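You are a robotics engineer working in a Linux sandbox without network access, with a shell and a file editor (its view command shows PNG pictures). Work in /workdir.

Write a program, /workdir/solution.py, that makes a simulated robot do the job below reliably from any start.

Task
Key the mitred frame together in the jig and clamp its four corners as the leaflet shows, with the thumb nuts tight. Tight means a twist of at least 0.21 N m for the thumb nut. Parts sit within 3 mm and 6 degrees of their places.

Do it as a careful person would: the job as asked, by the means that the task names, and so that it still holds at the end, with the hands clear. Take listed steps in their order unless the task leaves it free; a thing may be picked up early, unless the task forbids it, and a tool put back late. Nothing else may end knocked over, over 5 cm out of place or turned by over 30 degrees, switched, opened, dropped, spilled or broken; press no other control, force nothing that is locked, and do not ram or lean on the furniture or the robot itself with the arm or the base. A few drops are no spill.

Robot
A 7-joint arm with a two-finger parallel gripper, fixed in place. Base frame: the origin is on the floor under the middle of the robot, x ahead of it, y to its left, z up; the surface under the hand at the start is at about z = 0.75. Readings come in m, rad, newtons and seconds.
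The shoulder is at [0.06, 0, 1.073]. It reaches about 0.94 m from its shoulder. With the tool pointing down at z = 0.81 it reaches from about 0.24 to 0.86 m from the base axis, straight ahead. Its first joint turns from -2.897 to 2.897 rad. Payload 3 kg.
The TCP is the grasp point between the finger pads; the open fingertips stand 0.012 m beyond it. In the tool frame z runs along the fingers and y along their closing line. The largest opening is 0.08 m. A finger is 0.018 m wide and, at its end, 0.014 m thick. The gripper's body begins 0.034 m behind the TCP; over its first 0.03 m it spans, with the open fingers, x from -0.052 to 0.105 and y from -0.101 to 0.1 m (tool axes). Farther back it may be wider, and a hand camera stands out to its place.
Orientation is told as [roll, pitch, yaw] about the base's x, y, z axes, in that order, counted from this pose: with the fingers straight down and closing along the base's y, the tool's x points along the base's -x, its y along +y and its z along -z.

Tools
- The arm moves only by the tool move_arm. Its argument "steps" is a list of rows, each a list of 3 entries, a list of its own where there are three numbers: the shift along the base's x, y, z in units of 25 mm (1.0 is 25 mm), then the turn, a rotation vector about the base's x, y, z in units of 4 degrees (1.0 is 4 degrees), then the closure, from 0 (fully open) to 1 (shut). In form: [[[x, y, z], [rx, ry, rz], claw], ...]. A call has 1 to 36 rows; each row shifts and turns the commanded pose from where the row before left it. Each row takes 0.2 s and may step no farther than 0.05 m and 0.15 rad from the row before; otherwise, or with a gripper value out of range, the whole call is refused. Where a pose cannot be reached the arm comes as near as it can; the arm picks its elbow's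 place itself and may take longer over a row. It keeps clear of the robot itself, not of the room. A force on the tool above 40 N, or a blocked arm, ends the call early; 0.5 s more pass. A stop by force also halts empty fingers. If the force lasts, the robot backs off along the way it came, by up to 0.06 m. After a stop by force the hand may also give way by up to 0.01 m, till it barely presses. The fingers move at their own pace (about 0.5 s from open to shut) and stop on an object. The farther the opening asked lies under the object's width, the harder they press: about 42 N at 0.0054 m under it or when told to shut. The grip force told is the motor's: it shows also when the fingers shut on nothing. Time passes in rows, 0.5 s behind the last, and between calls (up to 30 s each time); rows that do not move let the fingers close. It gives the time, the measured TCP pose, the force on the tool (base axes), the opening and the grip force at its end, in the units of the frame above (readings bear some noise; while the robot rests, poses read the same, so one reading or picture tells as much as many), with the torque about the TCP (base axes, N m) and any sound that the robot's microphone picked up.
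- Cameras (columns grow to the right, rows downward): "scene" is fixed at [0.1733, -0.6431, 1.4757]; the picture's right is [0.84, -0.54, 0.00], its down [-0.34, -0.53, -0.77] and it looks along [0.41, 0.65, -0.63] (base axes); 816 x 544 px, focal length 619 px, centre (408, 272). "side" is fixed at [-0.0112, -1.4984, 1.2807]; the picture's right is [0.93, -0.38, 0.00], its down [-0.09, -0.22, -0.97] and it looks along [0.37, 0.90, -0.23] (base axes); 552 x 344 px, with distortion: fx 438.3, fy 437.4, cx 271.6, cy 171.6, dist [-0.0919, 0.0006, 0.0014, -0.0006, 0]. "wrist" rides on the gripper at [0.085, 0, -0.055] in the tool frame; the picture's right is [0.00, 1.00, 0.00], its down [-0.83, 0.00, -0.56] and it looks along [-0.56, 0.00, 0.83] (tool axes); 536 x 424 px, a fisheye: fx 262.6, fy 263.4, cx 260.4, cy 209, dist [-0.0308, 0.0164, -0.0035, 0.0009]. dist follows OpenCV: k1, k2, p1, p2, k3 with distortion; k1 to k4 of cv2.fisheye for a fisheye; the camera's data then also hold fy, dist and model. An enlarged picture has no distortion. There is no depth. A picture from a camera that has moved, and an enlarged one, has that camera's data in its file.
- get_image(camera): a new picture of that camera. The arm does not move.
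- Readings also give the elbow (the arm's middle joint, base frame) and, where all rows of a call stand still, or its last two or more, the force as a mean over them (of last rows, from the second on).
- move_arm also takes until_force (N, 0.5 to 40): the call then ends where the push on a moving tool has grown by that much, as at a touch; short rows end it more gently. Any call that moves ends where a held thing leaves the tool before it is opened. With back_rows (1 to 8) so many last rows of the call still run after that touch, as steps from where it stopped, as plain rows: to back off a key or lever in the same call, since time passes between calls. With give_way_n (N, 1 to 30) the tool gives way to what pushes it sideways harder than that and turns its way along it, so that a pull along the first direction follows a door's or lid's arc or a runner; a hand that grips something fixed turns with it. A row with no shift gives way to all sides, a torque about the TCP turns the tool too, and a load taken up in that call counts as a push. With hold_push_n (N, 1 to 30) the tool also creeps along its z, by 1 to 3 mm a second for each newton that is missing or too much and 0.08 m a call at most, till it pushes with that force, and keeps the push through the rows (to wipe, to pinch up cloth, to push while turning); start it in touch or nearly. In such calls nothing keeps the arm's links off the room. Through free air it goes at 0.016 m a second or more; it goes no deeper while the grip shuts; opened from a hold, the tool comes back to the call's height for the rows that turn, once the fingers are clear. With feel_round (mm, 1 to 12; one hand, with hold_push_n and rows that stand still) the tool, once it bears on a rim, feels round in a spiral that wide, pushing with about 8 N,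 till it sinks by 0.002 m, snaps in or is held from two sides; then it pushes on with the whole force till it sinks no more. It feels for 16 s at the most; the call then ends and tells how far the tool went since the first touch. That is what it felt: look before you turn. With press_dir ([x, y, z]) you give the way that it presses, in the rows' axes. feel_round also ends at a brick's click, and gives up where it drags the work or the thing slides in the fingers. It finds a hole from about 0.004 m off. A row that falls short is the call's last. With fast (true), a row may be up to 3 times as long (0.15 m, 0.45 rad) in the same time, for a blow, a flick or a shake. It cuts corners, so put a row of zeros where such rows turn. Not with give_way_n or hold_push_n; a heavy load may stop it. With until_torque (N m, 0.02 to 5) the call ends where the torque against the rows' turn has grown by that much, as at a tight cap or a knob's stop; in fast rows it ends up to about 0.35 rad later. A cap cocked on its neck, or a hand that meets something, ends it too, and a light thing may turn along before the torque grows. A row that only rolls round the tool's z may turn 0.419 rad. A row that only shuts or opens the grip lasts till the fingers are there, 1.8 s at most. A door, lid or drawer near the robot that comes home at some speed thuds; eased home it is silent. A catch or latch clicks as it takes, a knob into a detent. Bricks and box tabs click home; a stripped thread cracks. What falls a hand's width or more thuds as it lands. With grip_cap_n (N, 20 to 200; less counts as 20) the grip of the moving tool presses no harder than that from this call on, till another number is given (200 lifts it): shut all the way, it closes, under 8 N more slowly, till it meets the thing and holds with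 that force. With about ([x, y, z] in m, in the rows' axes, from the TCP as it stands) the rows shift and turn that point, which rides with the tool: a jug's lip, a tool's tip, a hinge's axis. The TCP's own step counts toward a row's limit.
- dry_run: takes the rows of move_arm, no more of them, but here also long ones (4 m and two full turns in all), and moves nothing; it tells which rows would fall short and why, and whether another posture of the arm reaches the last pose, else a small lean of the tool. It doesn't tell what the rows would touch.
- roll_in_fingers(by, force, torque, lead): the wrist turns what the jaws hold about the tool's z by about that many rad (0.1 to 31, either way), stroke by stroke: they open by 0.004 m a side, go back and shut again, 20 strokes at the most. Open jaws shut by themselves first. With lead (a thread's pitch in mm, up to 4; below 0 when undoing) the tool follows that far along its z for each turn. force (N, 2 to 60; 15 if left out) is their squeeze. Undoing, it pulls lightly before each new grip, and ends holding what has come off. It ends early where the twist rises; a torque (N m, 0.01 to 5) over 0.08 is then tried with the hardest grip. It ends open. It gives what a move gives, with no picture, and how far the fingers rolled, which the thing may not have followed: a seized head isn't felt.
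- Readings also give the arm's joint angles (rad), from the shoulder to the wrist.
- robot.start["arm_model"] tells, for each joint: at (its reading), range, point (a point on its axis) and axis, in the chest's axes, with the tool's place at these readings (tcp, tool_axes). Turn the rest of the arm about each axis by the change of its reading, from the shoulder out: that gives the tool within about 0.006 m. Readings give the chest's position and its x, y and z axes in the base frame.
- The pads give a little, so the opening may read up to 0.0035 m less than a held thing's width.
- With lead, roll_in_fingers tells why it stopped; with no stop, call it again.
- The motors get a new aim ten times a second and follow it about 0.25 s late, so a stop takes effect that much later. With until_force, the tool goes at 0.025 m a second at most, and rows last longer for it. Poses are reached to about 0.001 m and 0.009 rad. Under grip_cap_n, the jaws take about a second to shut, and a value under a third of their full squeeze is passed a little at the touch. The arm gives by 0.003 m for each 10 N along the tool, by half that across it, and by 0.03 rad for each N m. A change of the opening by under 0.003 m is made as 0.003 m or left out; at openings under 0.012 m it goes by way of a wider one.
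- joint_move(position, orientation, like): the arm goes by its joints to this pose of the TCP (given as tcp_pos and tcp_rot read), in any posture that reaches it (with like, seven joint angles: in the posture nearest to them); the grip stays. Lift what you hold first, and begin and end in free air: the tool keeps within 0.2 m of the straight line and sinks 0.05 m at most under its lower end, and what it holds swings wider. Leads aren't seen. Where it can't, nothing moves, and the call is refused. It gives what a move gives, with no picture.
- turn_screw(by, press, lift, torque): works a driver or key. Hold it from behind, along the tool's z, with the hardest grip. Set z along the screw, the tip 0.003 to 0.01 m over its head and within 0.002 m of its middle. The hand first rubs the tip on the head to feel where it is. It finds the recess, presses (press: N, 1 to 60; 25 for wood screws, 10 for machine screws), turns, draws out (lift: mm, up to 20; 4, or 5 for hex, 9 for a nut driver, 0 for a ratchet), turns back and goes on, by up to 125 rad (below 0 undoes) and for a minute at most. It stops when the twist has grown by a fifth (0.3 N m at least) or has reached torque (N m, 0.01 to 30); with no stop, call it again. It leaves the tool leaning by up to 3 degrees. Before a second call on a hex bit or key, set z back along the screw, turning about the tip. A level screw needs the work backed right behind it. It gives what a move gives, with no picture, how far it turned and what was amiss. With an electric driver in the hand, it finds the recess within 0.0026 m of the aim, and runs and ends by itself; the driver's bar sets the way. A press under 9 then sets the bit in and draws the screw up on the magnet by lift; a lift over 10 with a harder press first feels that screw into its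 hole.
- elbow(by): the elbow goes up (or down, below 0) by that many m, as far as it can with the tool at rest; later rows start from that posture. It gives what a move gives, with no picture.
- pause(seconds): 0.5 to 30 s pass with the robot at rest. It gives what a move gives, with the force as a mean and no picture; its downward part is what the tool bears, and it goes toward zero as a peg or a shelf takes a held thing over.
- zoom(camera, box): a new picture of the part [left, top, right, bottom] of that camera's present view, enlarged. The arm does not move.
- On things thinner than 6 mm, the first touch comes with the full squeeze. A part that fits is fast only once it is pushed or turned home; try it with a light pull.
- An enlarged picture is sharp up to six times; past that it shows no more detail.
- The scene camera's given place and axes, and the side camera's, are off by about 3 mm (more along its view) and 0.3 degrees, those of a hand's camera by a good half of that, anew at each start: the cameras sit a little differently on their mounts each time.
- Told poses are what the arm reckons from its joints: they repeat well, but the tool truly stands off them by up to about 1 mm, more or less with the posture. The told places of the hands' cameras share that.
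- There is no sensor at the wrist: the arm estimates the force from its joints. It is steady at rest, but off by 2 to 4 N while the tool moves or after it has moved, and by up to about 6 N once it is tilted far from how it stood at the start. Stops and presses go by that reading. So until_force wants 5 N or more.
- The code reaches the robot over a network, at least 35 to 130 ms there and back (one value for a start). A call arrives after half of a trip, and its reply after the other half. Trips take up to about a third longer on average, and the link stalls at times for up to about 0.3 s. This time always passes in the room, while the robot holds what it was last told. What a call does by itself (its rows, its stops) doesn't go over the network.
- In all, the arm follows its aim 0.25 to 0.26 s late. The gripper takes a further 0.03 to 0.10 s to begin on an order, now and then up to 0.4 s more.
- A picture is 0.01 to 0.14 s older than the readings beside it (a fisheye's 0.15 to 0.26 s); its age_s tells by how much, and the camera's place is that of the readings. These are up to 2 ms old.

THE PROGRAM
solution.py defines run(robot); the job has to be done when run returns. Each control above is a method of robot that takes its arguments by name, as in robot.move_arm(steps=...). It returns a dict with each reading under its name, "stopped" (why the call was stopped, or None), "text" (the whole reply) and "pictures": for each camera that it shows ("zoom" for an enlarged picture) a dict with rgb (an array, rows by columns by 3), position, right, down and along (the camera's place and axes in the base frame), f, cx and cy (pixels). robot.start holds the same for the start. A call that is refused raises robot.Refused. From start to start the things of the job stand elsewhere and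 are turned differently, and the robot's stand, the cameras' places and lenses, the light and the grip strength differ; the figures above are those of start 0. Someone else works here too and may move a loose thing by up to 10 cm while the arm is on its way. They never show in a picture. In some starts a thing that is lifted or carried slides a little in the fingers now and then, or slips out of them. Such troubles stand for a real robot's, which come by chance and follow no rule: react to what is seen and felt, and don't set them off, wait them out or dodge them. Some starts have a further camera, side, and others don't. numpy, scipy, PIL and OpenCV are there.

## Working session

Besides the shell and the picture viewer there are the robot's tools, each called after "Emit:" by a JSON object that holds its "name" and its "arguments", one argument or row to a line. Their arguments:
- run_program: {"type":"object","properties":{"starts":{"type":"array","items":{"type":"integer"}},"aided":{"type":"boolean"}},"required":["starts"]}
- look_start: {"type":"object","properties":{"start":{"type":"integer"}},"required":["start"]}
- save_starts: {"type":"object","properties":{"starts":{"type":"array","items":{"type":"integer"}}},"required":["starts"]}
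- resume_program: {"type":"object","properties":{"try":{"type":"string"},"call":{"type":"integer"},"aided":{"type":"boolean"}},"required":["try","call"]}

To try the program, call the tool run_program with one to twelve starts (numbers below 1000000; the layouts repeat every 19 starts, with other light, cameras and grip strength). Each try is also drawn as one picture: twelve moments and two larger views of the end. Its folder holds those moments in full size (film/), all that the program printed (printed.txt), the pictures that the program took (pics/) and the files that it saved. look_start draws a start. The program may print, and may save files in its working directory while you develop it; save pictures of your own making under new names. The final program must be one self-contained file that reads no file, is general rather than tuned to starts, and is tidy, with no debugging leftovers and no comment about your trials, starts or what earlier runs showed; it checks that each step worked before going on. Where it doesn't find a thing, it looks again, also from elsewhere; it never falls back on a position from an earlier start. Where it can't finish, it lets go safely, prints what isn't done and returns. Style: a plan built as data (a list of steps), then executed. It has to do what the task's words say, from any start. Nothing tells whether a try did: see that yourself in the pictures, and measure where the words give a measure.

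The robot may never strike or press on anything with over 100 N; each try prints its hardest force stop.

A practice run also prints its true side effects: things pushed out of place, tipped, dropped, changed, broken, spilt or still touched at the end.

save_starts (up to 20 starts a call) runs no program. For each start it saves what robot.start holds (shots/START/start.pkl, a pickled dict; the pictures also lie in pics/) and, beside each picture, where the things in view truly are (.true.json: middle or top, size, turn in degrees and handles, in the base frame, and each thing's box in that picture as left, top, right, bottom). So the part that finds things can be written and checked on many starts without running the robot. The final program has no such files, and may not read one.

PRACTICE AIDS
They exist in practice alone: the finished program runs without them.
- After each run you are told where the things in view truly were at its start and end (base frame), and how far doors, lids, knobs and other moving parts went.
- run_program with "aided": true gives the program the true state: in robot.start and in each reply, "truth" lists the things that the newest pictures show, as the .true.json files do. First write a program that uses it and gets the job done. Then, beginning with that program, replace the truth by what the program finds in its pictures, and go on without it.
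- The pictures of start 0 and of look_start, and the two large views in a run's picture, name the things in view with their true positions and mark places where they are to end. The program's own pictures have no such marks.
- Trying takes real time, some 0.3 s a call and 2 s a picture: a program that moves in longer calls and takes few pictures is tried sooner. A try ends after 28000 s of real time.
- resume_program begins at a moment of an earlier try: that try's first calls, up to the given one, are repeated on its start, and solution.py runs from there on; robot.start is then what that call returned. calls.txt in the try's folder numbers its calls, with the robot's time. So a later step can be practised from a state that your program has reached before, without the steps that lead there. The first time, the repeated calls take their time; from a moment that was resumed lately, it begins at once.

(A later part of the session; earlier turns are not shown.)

View /workdir/runs/002_start0/pics/001_zoom.png

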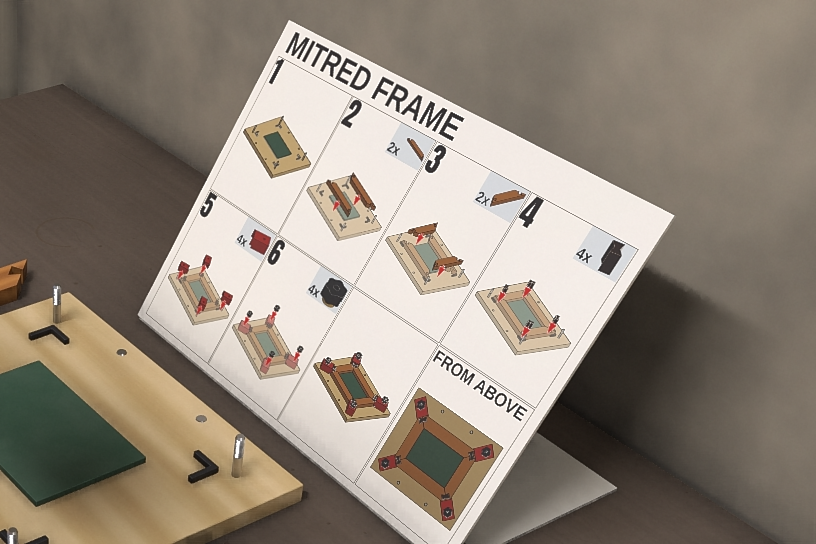

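View /workdir/runs/002_start0/pics/002_zoom.png

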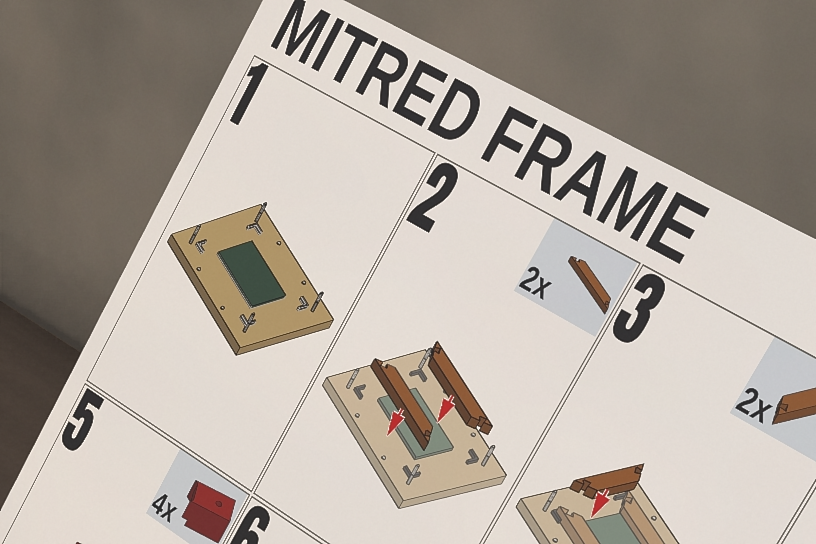

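View /workdir/runs/002_start0/pics/003_zoom.png

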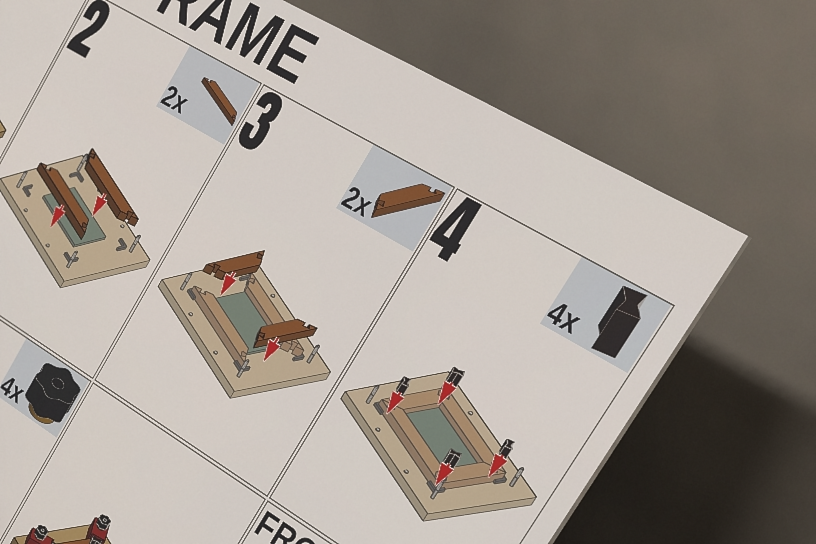

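View /workdir/runs/002_start0/pics/004_zoom.png

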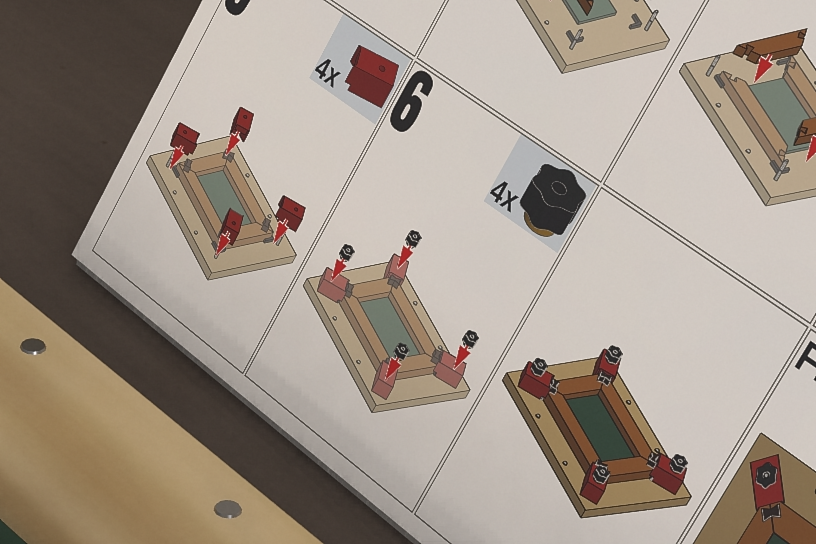

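View /workdir/runs/002_start0/pics/005_zoom.png

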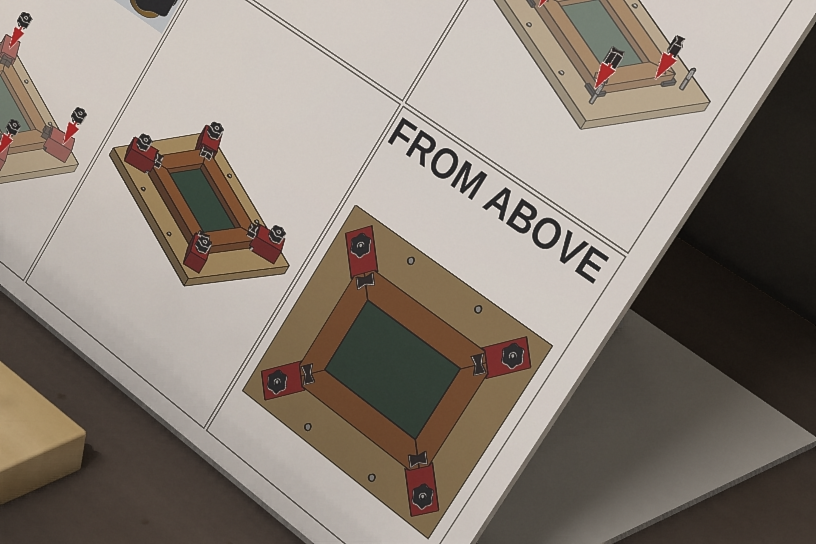

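View /workdir/runs/002_start0/pics/006_zoom.png

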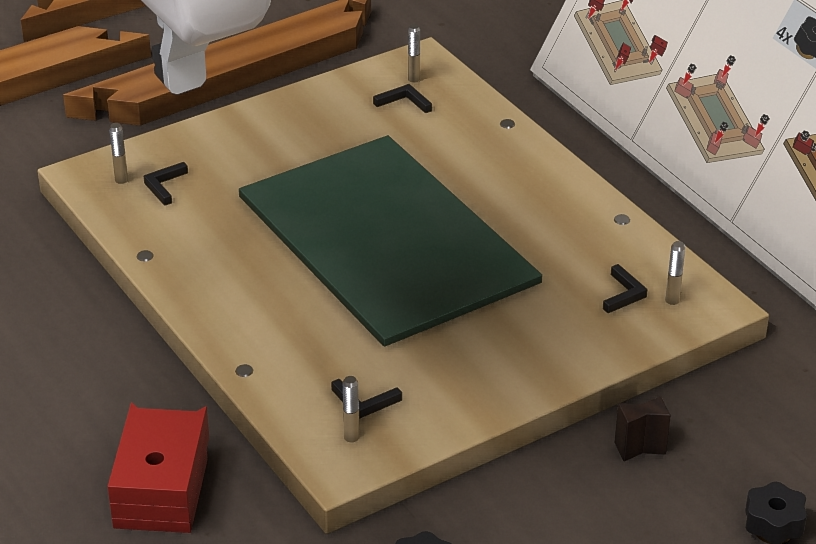

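View /workdir/runs/002_start0/pics/007_zoom.png

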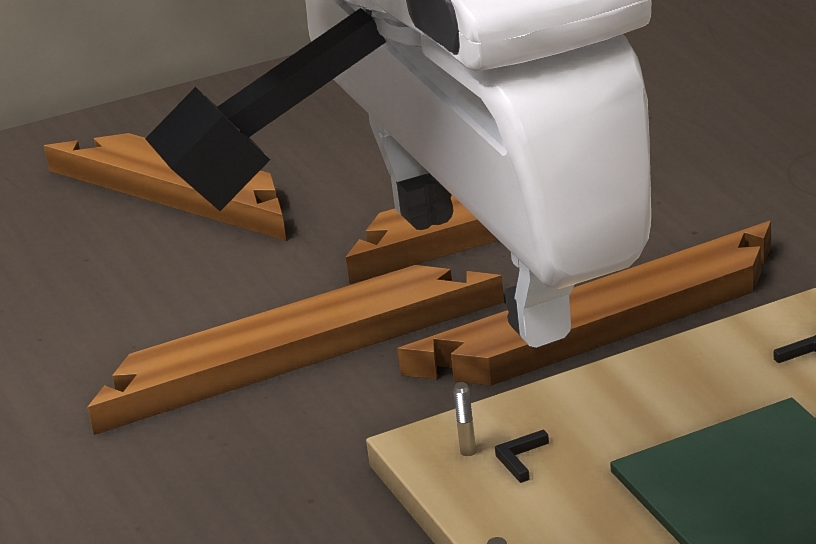

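View /workdir/runs/002_start0/pics/008_zoom.png

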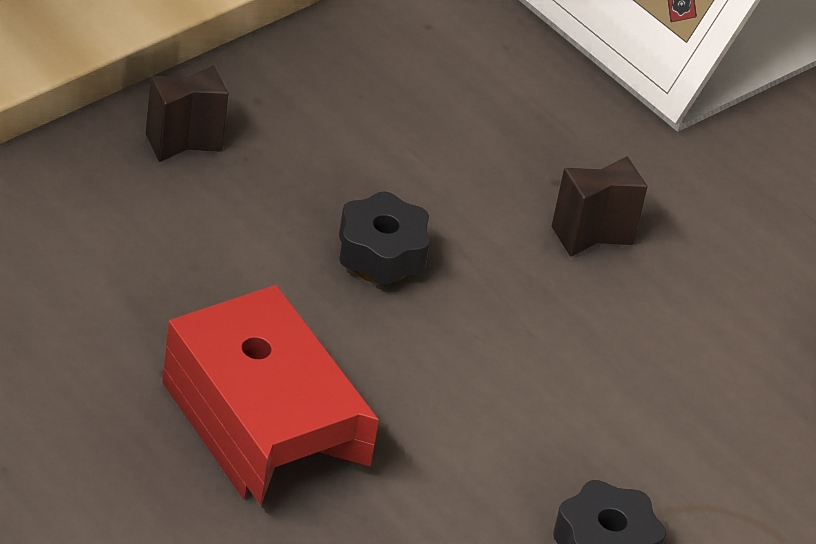

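View /workdir/runs/002_start0/film.png

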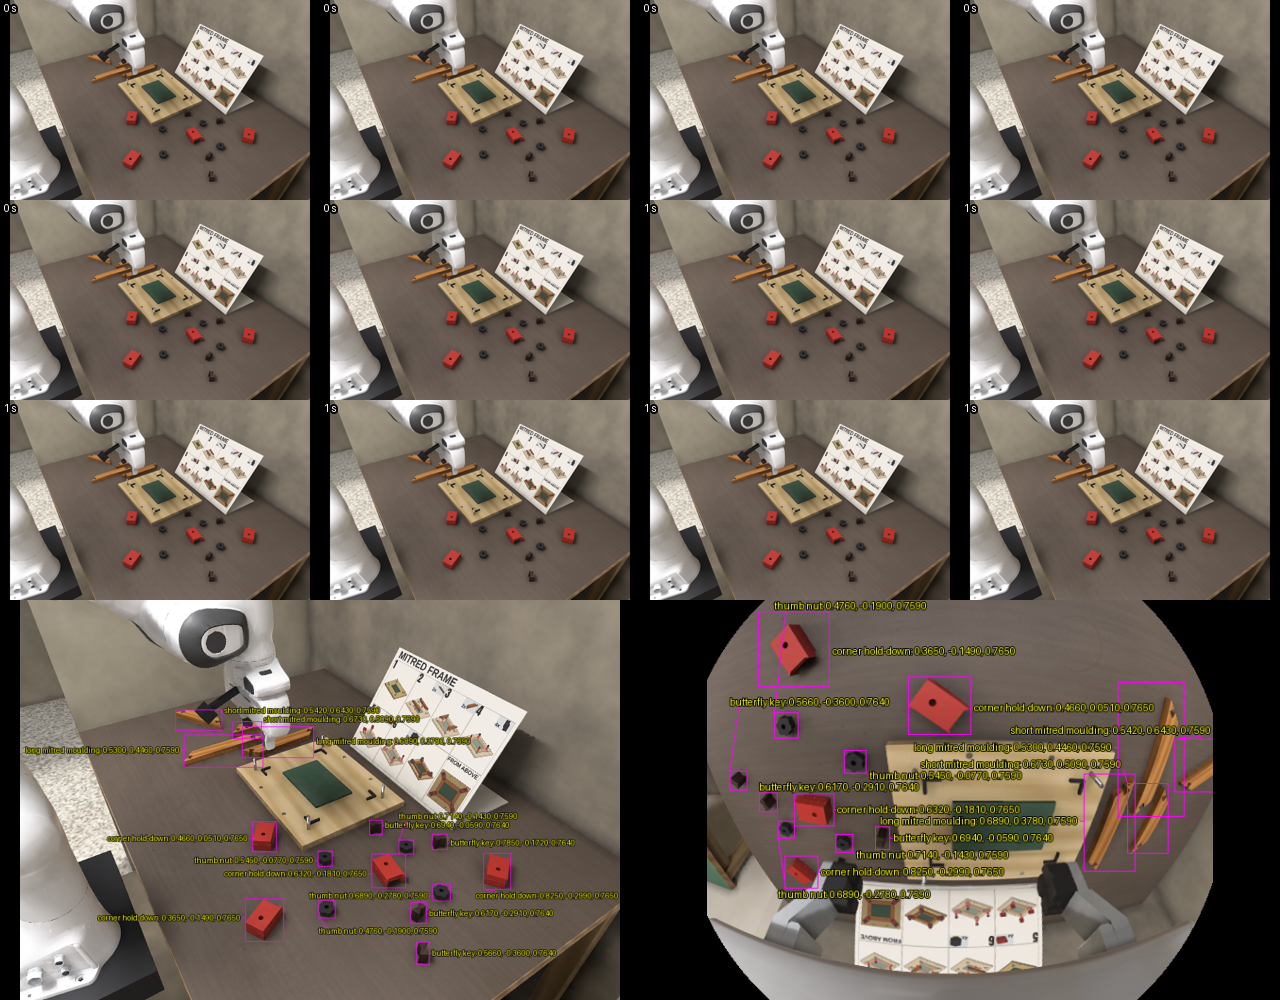

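```bash
cd /workdir; mkdir -p dev viz; cat > dev/mont.py <<'EOF'
import sys
from PIL import Image, ImageDraw
def mont(files,out,cols=3,w=None,labels=None):
    ims=[Image.open(f).convert('RGB') if isinstance(f,str) else Image.fromarray(f) for f in files]
    if w: ims=[im.resize((w,int(im.height*w/im.width)),Image.LANCZOS) for im in ims]
    W=max(i.width for i in ims);H=max(i.height for i in ims)
    rows=(len(ims)+cols-1)//cols
    M=Image.new('RGB',(W*cols,H*rows))
    d=ImageDraw.Draw(M)
    for k,im in enumerate(ims):
        M.paste(im,((k%cols)*W,(k//cols)*H))
        d.text(((k%cols)*W+3,(k//cols)*H+3),str(labels[k]) if labels else (files[k][-28:] if isinstance(files[k],str) else str(k)),fill=(255,255,0))
    M.save(out)
if __name__=='__main__':
    mont(sys.argv[4:],sys.argv[1],int(sys.argv[2]),int(sys.argv[3]) or None)
EOF
python3 dev/mont.py viz/a.png 3 640 shots/{1,2,3,4,5,6,7,8,9}/pics/000_scene.png
python3 dev/mont.py viz/b.png 3 640 shots/{10,11,12,13,14,15,16,17,18}/pics/000_scene.png
python3 - <<'EOF'
import pickle,json,numpy as np
for s in range(19):
    st=pickle.load(open(f'/workdir/shots/{s}/start.pkl','rb'))
    th={}
    for c in st['pictures']:
        for t in json.load(open(f'/workdir/shots/{s}/pics/000_{c}.true.json'))['things']:
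            th[tuple(t['centre'])]=t
    T=list(th.values())
    print(s,st['tcp_pos'],st['tcp_rot'],st['chest position'],list(st['pictures']),len(T),np.round(st['pictures']['scene']['position'],2),st['pictures']['scene']['rgb'].shape,st['pictures']['scene']['f'],st['pictures']['wrist']['rgb'].shape,st['pictures']['wrist']['f'])
    print('   ',{(t['name'],tuple(t['size']),t['foot_top_z'][0],t['tilt']) for t in T})
EOF
```

```text
0 [0.4805, 0.0652, 1.0234] [0.0, 0.002, 0.0] [-0.0001, -0.0001, 1.073] ['scene', 'wrist', 'side'] 16 [ 0.17 -0.64  1.48] (544, 816, 3) 619.3 (424, 536, 3) 262.6
    {('short mitred moulding', (0.18, 0.036, 0.018), 0.75, 0), ('long mitred moulding', (0.24, 0.036, 0.018), 0.75, 0), ('butterfly key', (0.024, 0.016, 0.029), 0.75, 0), ('corner hold-down', (0.064, 0.04, 0.03), 0.75, 0), ('thumb nut', (0.032, 0.028, 0.019), 0.75, 0)}
1 [0.3893, 0.0984, 1.089] [0.0, -0.002, 0.002] [0.0001, -0.0, 1.0731] ['scene', 'wrist', 'side'] 16 [ 0.36 -0.69  1.61] (544, 816, 3) 525.3 (424, 536, 3) 262.6
    {('short mitred moulding', (0.18, 0.036, 0.018), 0.75, 0), ('long mitred moulding', (0.24, 0.036, 0.018), 0.75, 0), ('butterfly key', (0.024, 0.016, 0.029), 0.75, 0), ('corner hold-down', (0.064, 0.04, 0.03), 0.75, 0), ('thumb nut', (0.032, 0.028, 0.019), 0.75, 0)}
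2 [0.4277, -0.0712, 1.012] [0.002, 0.0, -0.002] [0.0001, 0.0001, 1.0732] ['scene', 'wrist', 'side'] 16 [ 0.18 -0.4   1.79] (544, 816, 3) 578.4 (424, 536, 3) 262.6
    {('short mitred moulding', (0.18, 0.036, 0.018), 0.75, 0), ('long mitred moulding', (0.24, 0.036, 0.018), 0.75, 0), ('butterfly key', (0.024, 0.016, 0.029), 0.75, 0), ('corner hold-down', (0.064, 0.04, 0.03), 0.75, 0), ('thumb nut', (0.032, 0.028, 0.019), 0.75, 0)}
3 [0.4652, 0.2716, 1.1011] [0.004, 0.0, 0.003] [0.0002, 0.0, 1.0732] ['scene', 'wrist', 'side'] 16 [ 0.09 -0.55  1.72] (544, 816, 3) 678.4 (424, 536, 3) 262.6
    {('short mitred moulding', (0.18, 0.036, 0.018), 0.75, 0), ('long mitred moulding', (0.24, 0.036, 0.018), 0.75, 0), ('butterfly key', (0.024, 0.016, 0.029), 0.75, 0), ('corner hold-down', (0.064, 0.04, 0.03), 0.75, 0), ('thumb nut', (0.032, 0.028, 0.019), 0.75, 0)}
4 [0.3786, -0.3038, 1.046] [0.002, -0.002, -0.003] [-0.0001, -0.0, 1.0729] ['scene', 'wrist', 'side'] 16 [ 0.87 -0.65  1.67] (544, 816, 3) 451.6 (424, 536, 3) 262.6
    {('short mitred moulding', (0.18, 0.036, 0.018), 0.75, 0), ('long mitred moulding', (0.24, 0.036, 0.018), 0.75, 0), ('butterfly key', (0.024, 0.016, 0.029), 0.75, 0), ('corner hold-down', (0.064, 0.04, 0.03), 0.75, 0), ('thumb nut', (0.032, 0.028, 0.019), 0.75, 0)}
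5 [0.382, -0.074, 1.1] [0.0, 0.0, 0.002] [-0.0001, -0.0, 1.0729] ['scene', 'wrist', 'side'] 16 [0.07 0.64 1.59] (544, 816, 3) 658.5 (424, 536, 3) 262.6
    {('short mitred moulding', (0.18, 0.036, 0.018), 0.75, 0), ('long mitred moulding', (0.24, 0.036, 0.018), 0.75, 0), ('butterfly key', (0.024, 0.016, 0.029), 0.75, 0), ('corner hold-down', (0.064, 0.04, 0.03), 0.75, 0), ('thumb nut', (0.032, 0.028, 0.019), 0.75, 0)}
6 [0.4483, 0.0192, 1.0985] [0.0, 0.0, 0.0] [-0.0001, -0.0001, 1.073] ['scene', 'wrist', 'side'] 16 [ 0.14 -0.78  1.48] (544, 816, 3) 682.7 (424, 536, 3) 262.6
    {('short mitred moulding', (0.18, 0.036, 0.018), 0.75, 0), ('long mitred moulding', (0.24, 0.036, 0.018), 0.75, 0), ('butterfly key', (0.024, 0.016, 0.029), 0.75, 0), ('corner hold-down', (0.064, 0.04, 0.03), 0.75, 0), ('thumb nut', (0.032, 0.028, 0.019), 0.75, 0)}
7 [0.3931, 0.2839, 1.0315] [0.0, 0.0, 0.0] [0.0, 0.0, 1.073] ['scene', 'wrist', 'side'] 16 [ 0.04 -0.59  1.49] (544, 816, 3) 607.4 (424, 536, 3) 262.6
    {('short mitred moulding', (0.18, 0.036, 0.018), 0.75, 0), ('long mitred moulding', (0.24, 0.036, 0.018), 0.75, 0), ('butterfly key', (0.024, 0.016, 0.029), 0.75, 0), ('corner hold-down', (0.064, 0.04, 0.03), 0.75, 0), ('thumb nut', (0.032, 0.028, 0.019), 0.75, 0)}
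8 [0.4771, 0.0725, 1.0683] [0.0, 0.0, 0.0] [-0.0, 0.0001, 1.0728] ['scene', 'wrist', 'side'] 16 [ 0.13 -0.7   1.44] (544, 816, 3) 621.7 (424, 536, 3) 262.6
    {('short mitred moulding', (0.18, 0.036, 0.018), 0.75, 0), ('long mitred moulding', (0.24, 0.036, 0.018), 0.75, 0), ('butterfly key', (0.024, 0.016, 0.029), 0.75, 0), ('corner hold-down', (0.064, 0.04, 0.03), 0.75, 0), ('thumb nut', (0.032, 0.028, 0.019), 0.75, 0)}
9 [0.4161, -0.2696, 1.0412] [0.002, -0.002, -0.002] [0.0, -0.0001, 1.0731] ['scene', 'wrist', 'side'] 16 [ 0.34 -0.84  1.54] (544, 816, 3) 557.5 (424, 536, 3) 262.6
    {('short mitred moulding', (0.18, 0.036, 0.018), 0.75, 0), ('long mitred moulding', (0.24, 0.036, 0.018), 0.75, 0), ('butterfly key', (0.024, 0.016, 0.029), 0.75, 0), ('corner hold-down', (0.064, 0.04, 0.03), 0.75, 0), ('thumb nut', (0.032, 0.028, 0.019), 0.75, 0)}
10 [0.5329, 0.0683, 1.0312] [0.0, 0.0, 0.0] [-0.0001, 0.0001, 1.0732] ['scene', 'wrist', 'side'] 16 [ 0.34 -0.84  1.47] (544, 816, 3) 568.6 (424, 536, 3) 262.6
    {('short mitred moulding', (0.18, 0.036, 0.018), 0.75, 0), ('long mitred moulding', (0.24, 0.036, 0.018), 0.75, 0), ('butterfly key', (0.024, 0.016, 0.029), 0.75, 0), ('corner hold-down', (0.064, 0.04, 0.03), 0.75, 0), ('thumb nut', (0.032, 0.028, 0.019), 0.75, 0)}
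11 [0.4572, -0.0715, 1.0963] [0.0, 0.0, 0.0] [0.0, 0.0, 1.0729] ['scene', 'wrist', 'side'] 16 [-0.23 -1.01  2.19] (544, 816, 3) 747.3 (424, 536, 3) 262.6
    {('short mitred moulding', (0.18, 0.036, 0.018), 0.75, 0), ('long mitred moulding', (0.24, 0.036, 0.018), 0.75, 0), ('butterfly key', (0.024, 0.016, 0.029), 0.75, 0), ('corner hold-down', (0.064, 0.04, 0.03), 0.75, 0), ('thumb nut', (0.032, 0.028, 0.019), 0.75, 0)}
12 [0.4165, -0.227, 1.031] [0.002, 0.001, 0.002] [-0.0001, 0.0001, 1.073] ['scene', 'wrist', 'side'] 16 [ 0.2  -0.82  1.85] (544, 816, 3) 673.9 (424, 536, 3) 262.6
    {('short mitred moulding', (0.18, 0.036, 0.018), 0.75, 0), ('long mitred moulding', (0.24, 0.036, 0.018), 0.75, 0), ('butterfly key', (0.024, 0.016, 0.029), 0.75, 0), ('corner hold-down', (0.064, 0.04, 0.03), 0.75, 0), ('thumb nut', (0.032, 0.028, 0.019), 0.75, 0)}
13 [0.4309, 0.2223, 1.0896] [0.0, 0.0, 0.002] [-0.0001, 0.0001, 1.073] ['scene', 'wrist', 'side'] 16 [ 0.2  -0.61  1.61] (544, 816, 3) 549.4 (424, 536, 3) 262.6
    {('short mitred moulding', (0.18, 0.036, 0.018), 0.75, 0), ('long mitred moulding', (0.24, 0.036, 0.018), 0.75, 0), ('butterfly key', (0.024, 0.016, 0.029), 0.75, 0), ('corner hold-down', (0.064, 0.04, 0.03), 0.75, 0), ('thumb nut', (0.032, 0.028, 0.019), 0.75, 0)}
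14 [0.4863, 0.1846, 1.0613] [0.0, 0.0, 0.0] [0.0, -0.0001, 1.0729] ['scene', 'wrist', 'side'] 16 [ 0.15 -0.62  1.68] (544, 816, 3) 619.4 (424, 536, 3) 262.6
    {('short mitred moulding', (0.18, 0.036, 0.018), 0.75, 0), ('long mitred moulding', (0.24, 0.036, 0.018), 0.75, 0), ('butterfly key', (0.024, 0.016, 0.029), 0.75, 0), ('corner hold-down', (0.064, 0.04, 0.03), 0.75, 0), ('thumb nut', (0.032, 0.028, 0.019), 0.75, 0)}
15 [0.491, -0.0335, 1.0667] [0.0, 0.0, 0.0] [0.0001, -0.0, 1.073] ['scene', 'wrist', 'side'] 16 [-0.06  0.76  1.5 ] (544, 816, 3) 708.2 (424, 536, 3) 262.6
    {('short mitred moulding', (0.18, 0.036, 0.018), 0.75, 0), ('long mitred moulding', (0.24, 0.036, 0.018), 0.75, 0), ('butterfly key', (0.024, 0.016, 0.029), 0.75, 0), ('corner hold-down', (0.064, 0.04, 0.03), 0.75, 0), ('thumb nut', (0.032, 0.028, 0.019), 0.75, 0)}
16 [0.3761, 0.2726, 1.0176] [0.0, 0.0, 0.002] [0.0001, -0.0, 1.073] ['scene', 'wrist', 'side'] 16 [-0.05 -0.86  1.72] (544, 816, 3) 747.3 (424, 536, 3) 262.6
    {('short mitred moulding', (0.18, 0.036, 0.018), 0.75, 0), ('long mitred moulding', (0.24, 0.036, 0.018), 0.75, 0), ('butterfly key', (0.024, 0.016, 0.029), 0.75, 0), ('corner hold-down', (0.064, 0.04, 0.03), 0.75, 0), ('thumb nut', (0.032, 0.028, 0.019), 0.75, 0)}
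17 [0.3918, -0.1418, 1.1105] [0.0, -0.001, 0.0] [0.0001, -0.0, 1.0731] ['scene', 'wrist', 'side'] 16 [-0.03  1.04  1.74] (544, 816, 3) 747.3 (424, 536, 3) 262.6
    {('short mitred moulding', (0.18, 0.036, 0.018), 0.75, 0), ('long mitred moulding', (0.24, 0.036, 0.018), 0.75, 0), ('butterfly key', (0.024, 0.016, 0.029), 0.75, 0), ('corner hold-down', (0.064, 0.04, 0.03), 0.75, 0), ('thumb nut', (0.032, 0.028, 0.019), 0.75, 0)}
18 [0.3573, 0.3278, 1.0324] [-0.002, 0.002, -0.005] [-0.0, 0.0, 1.0728] ['scene', 'wrist', 'side'] 16 [ 0.4  -0.36  1.74] (544, 816, 3) 522.7 (424, 536, 3) 262.6
    {('short mitred moulding', (0.18, 0.036, 0.018), 0.75, 0), ('long mitred moulding', (0.24, 0.036, 0.018), 0.75, 0), ('butterfly key', (0.024, 0.016, 0.029), 0.75, 0), ('corner hold-down', (0.064, 0.04, 0.03), 0.75, 0), ('thumb nut', (0.032, 0.028, 0.019), 0.75, 0)}
```

View /workdir/viz/a.png

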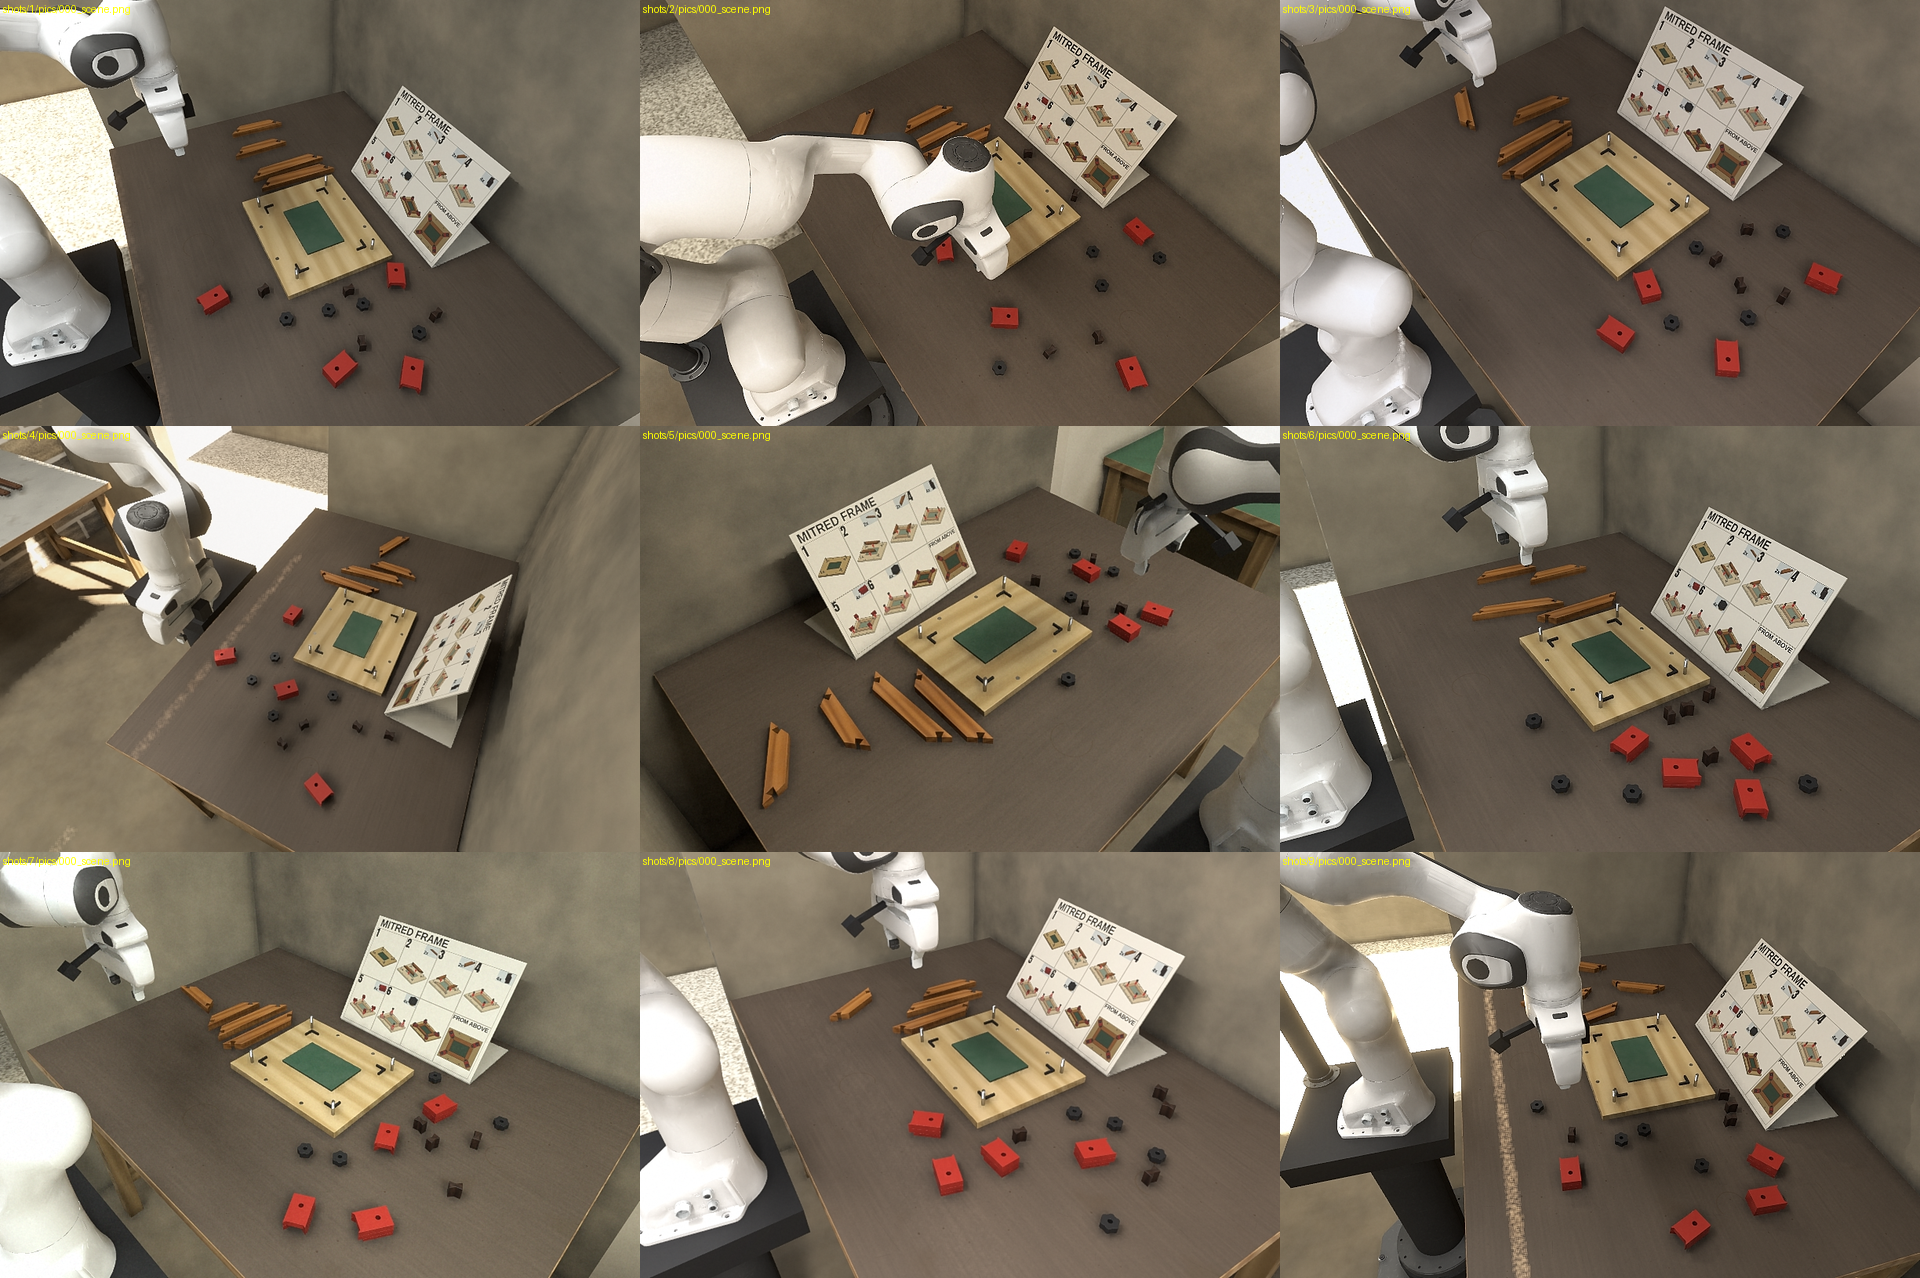

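View /workdir/viz/b.png

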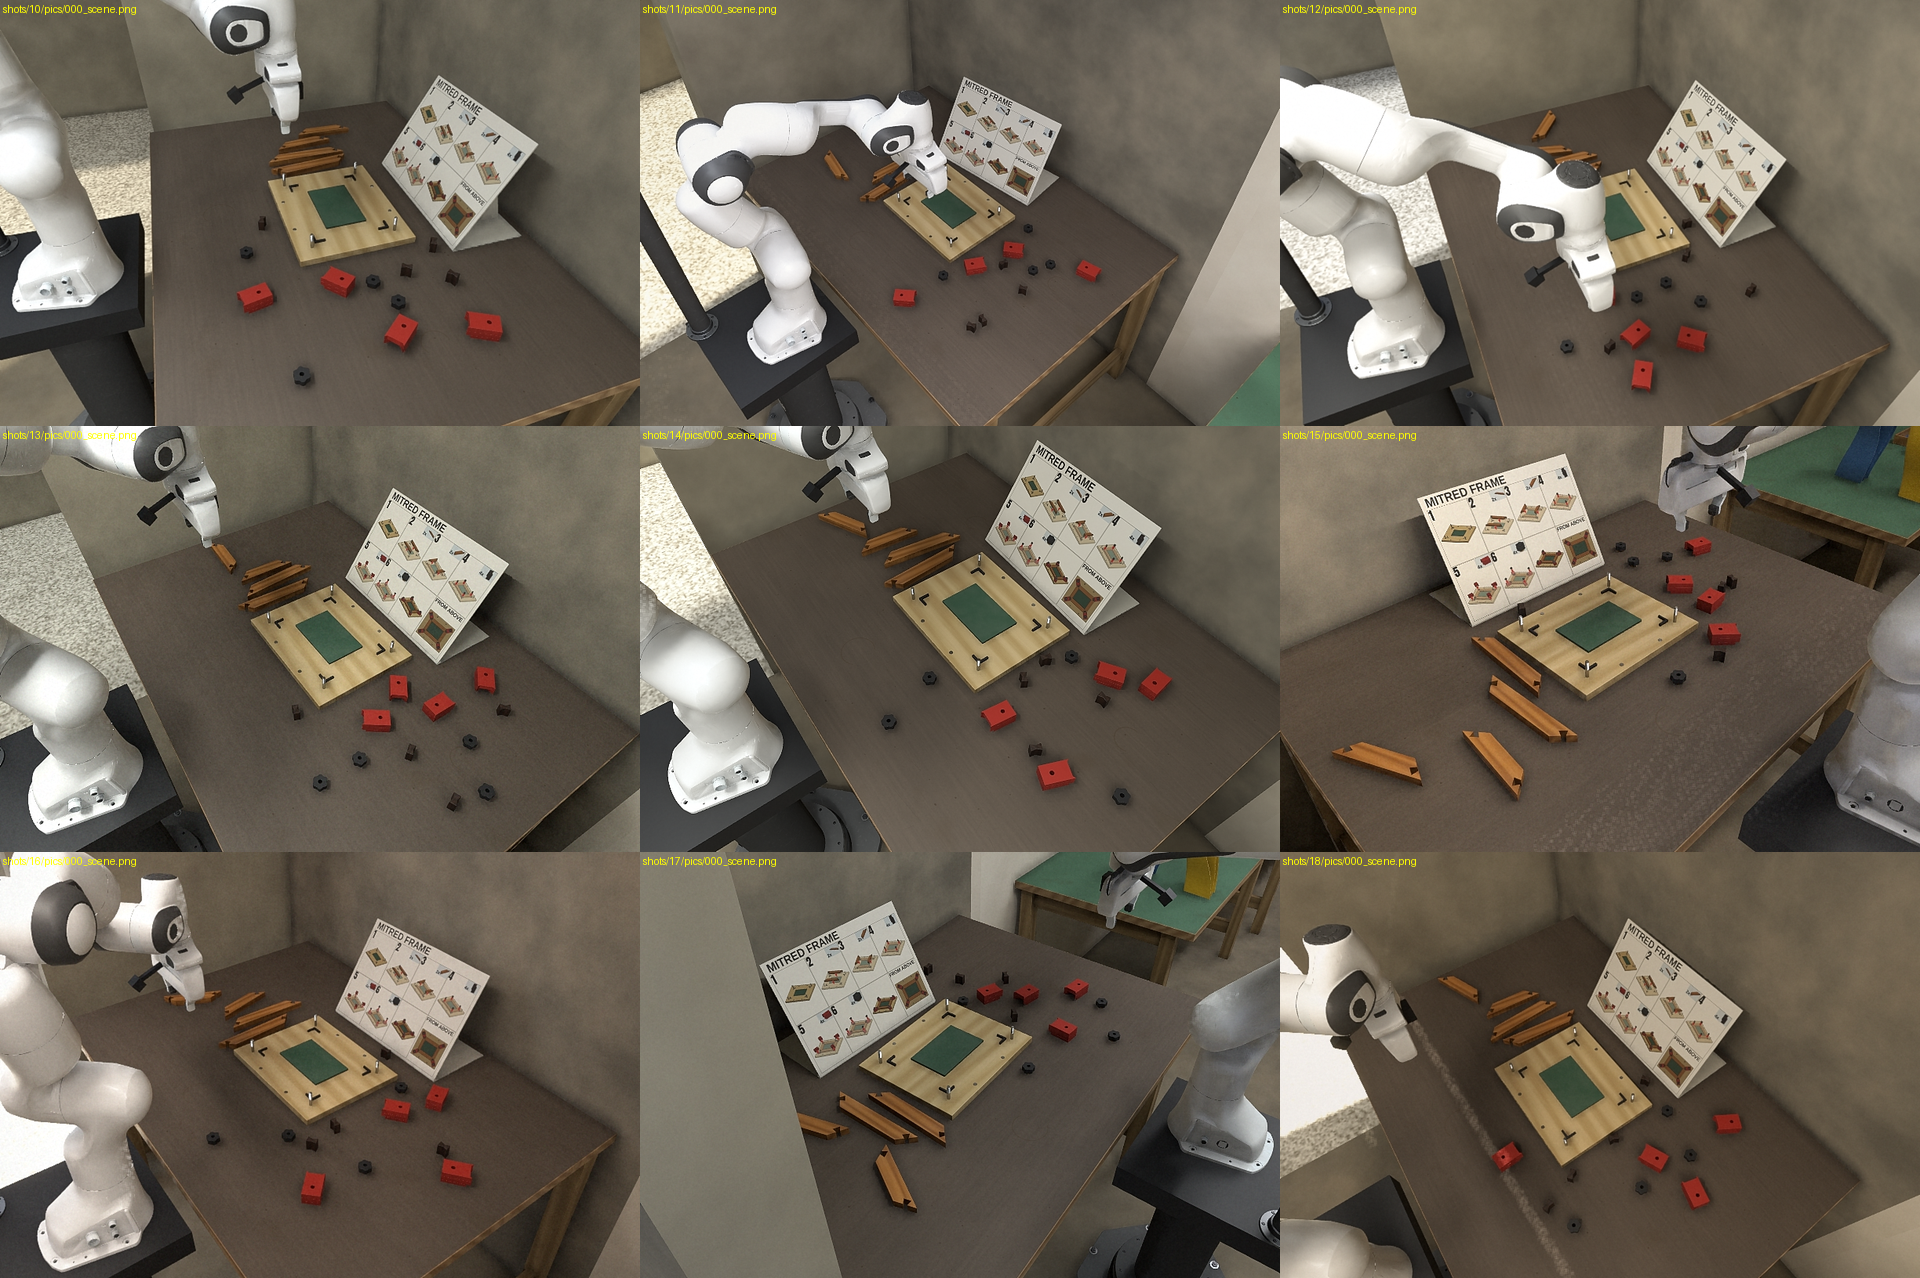

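```bash
cd /workdir; cat > dev/common.py <<'EOF'
import pickle,json,numpy as np,cv2,os,glob
from PIL import Image
def load_start(s):
    st=pickle.load(open(f'/workdir/shots/{s}/start.pkl','rb'))
    th={}
    for c in st['pictures']:
        for t in json.load(open(f'/workdir/shots/{s}/pics/000_{c}.true.json'))['things']:
            th[tuple(t['centre'])]=t
    return st,list(th.values())
def load_pic(path):
    p=json.load(open(path.replace('.png','.json')))
    for k in('position','right','down','along'):p[k]=np.array(p[k],float)
    p['rgb']=np.array(Image.open(path).convert('RGB'))
    return p
def proj(p,X):
    X=np.asarray(X,float)
    d=X-p['position']
    x=d@p['right'];y=d@p['down'];z=d@p['along']
    m=p.get('model');fy=p.get('fy',p['f'])
    if m=='fisheye':
        r=np.hypot(x,y);th=np.arctan2(r,z);k=p['dist']
        td=th*(1+k[0]*th**2+k[1]*th**4+k[2]*th**6+k[3]*th**8)
        s=td/np.maximum(r,1e-12);a=x*s;b=y*s
    else:
        a=x/z;b=y/z
        if m=='radial':
            k1,k2,p1,p2,k3=p['dist'];r2=a*a+b*b;g=1+k1*r2+k2*r2*r2+k3*r2**3
            a,b=a*g+2*p1*a*b+p2*(r2+2*a*a),b*g+p1*(r2+2*b*b)+2*p2*a*b
    return np.stack([p['f']*a+p['cx'],fy*b+p['cy']],-1)
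def ortho(p,x0,x1,y0,y1,z,res):
    # rows: x decreasing ; cols: y decreasing (as seen from the robot)
    xs=np.arange(x1,x0,-res);ys=np.arange(y1,y0,-res)
    G=np.stack([*np.meshgrid(xs,ys,indexing='ij'),np.full((len(xs),len(ys)),z)],-1)
    uv=proj(p,G).astype(np.float32)-0.5
    return cv2.remap(p['rgb'],uv[...,0],uv[...,1],cv2.INTER_CUBIC)
EOF
python3 - <<'EOF'
import sys;sys.path.insert(0,'/workdir/dev')
from common import *
from mont import mont
ims=[]
for s in range(19):
    st,T=load_start(s)
    o=ortho(st['pictures']['scene'],0.15,1.05,-0.65,0.8,0.768,0.003).copy()
    for t in T:
        c=np.array(t['centre'][:2]);a=np.radians(t['yaw']);R=np.array([[np.cos(a),-np.sin(a)],[np.sin(a),np.cos(a)]])
        P=np.array([[1,1],[1,-1],[-1,-1],[-1,1]])*np.array(t['size'][:2])/2@R.T+c
        q=np.stack([(0.8-P[:,1])/0.003,(1.05-P[:,0])/0.003],-1)
        cv2.polylines(o,[np.round(q).astype(np.int32)],True,(0,255,255),1)
    for r in(0.3,0.86):cv2.circle(o,(int(0.8/0.003),int(1.05/0.003)),int(r/0.003),(255,255,0),1)
    ims.append(o)
    print(s,'max r %.3f min r %.3f'%(max(np.hypot(*t['centre'][:2]) for t in T),min(np.hypot(*t['centre'][:2]) for t in T)), 'maxx %.3f'%max(t['centre'][0] for t in T))
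mont(ims,'/workdir/viz/a.png',4)
EOF
```

```text
0 max r 0.878 min r 0.394 maxx 0.825
1 max r 0.885 min r 0.373 maxx 0.807
2 max r 0.931 min r 0.460 maxx 0.900
3 max r 0.941 min r 0.482 maxx 0.888
4 max r 0.901 min r 0.391 maxx 0.870
5 max r 0.911 min r 0.465 maxx 0.865
6 max r 0.902 min r 0.433 maxx 0.774
7 max r 0.915 min r 0.437 maxx 0.875
8 max r 0.943 min r 0.438 maxx 0.910
9 max r 0.909 min r 0.388 maxx 0.829
10 max r 0.909 min r 0.412 maxx 0.837
11 max r 0.924 min r 0.359 maxx 0.812
12 max r 0.915 min r 0.428 maxx 0.872
13 max r 0.949 min r 0.479 maxx 0.902
14 max r 0.944 min r 0.351 maxx 0.856
15 max r 0.941 min r 0.424 maxx 0.903
16 max r 0.854 min r 0.320 maxx 0.849
17 max r 0.954 min r 0.387 maxx 0.946
18 max r 0.948 min r 0.430 maxx 0.930
```

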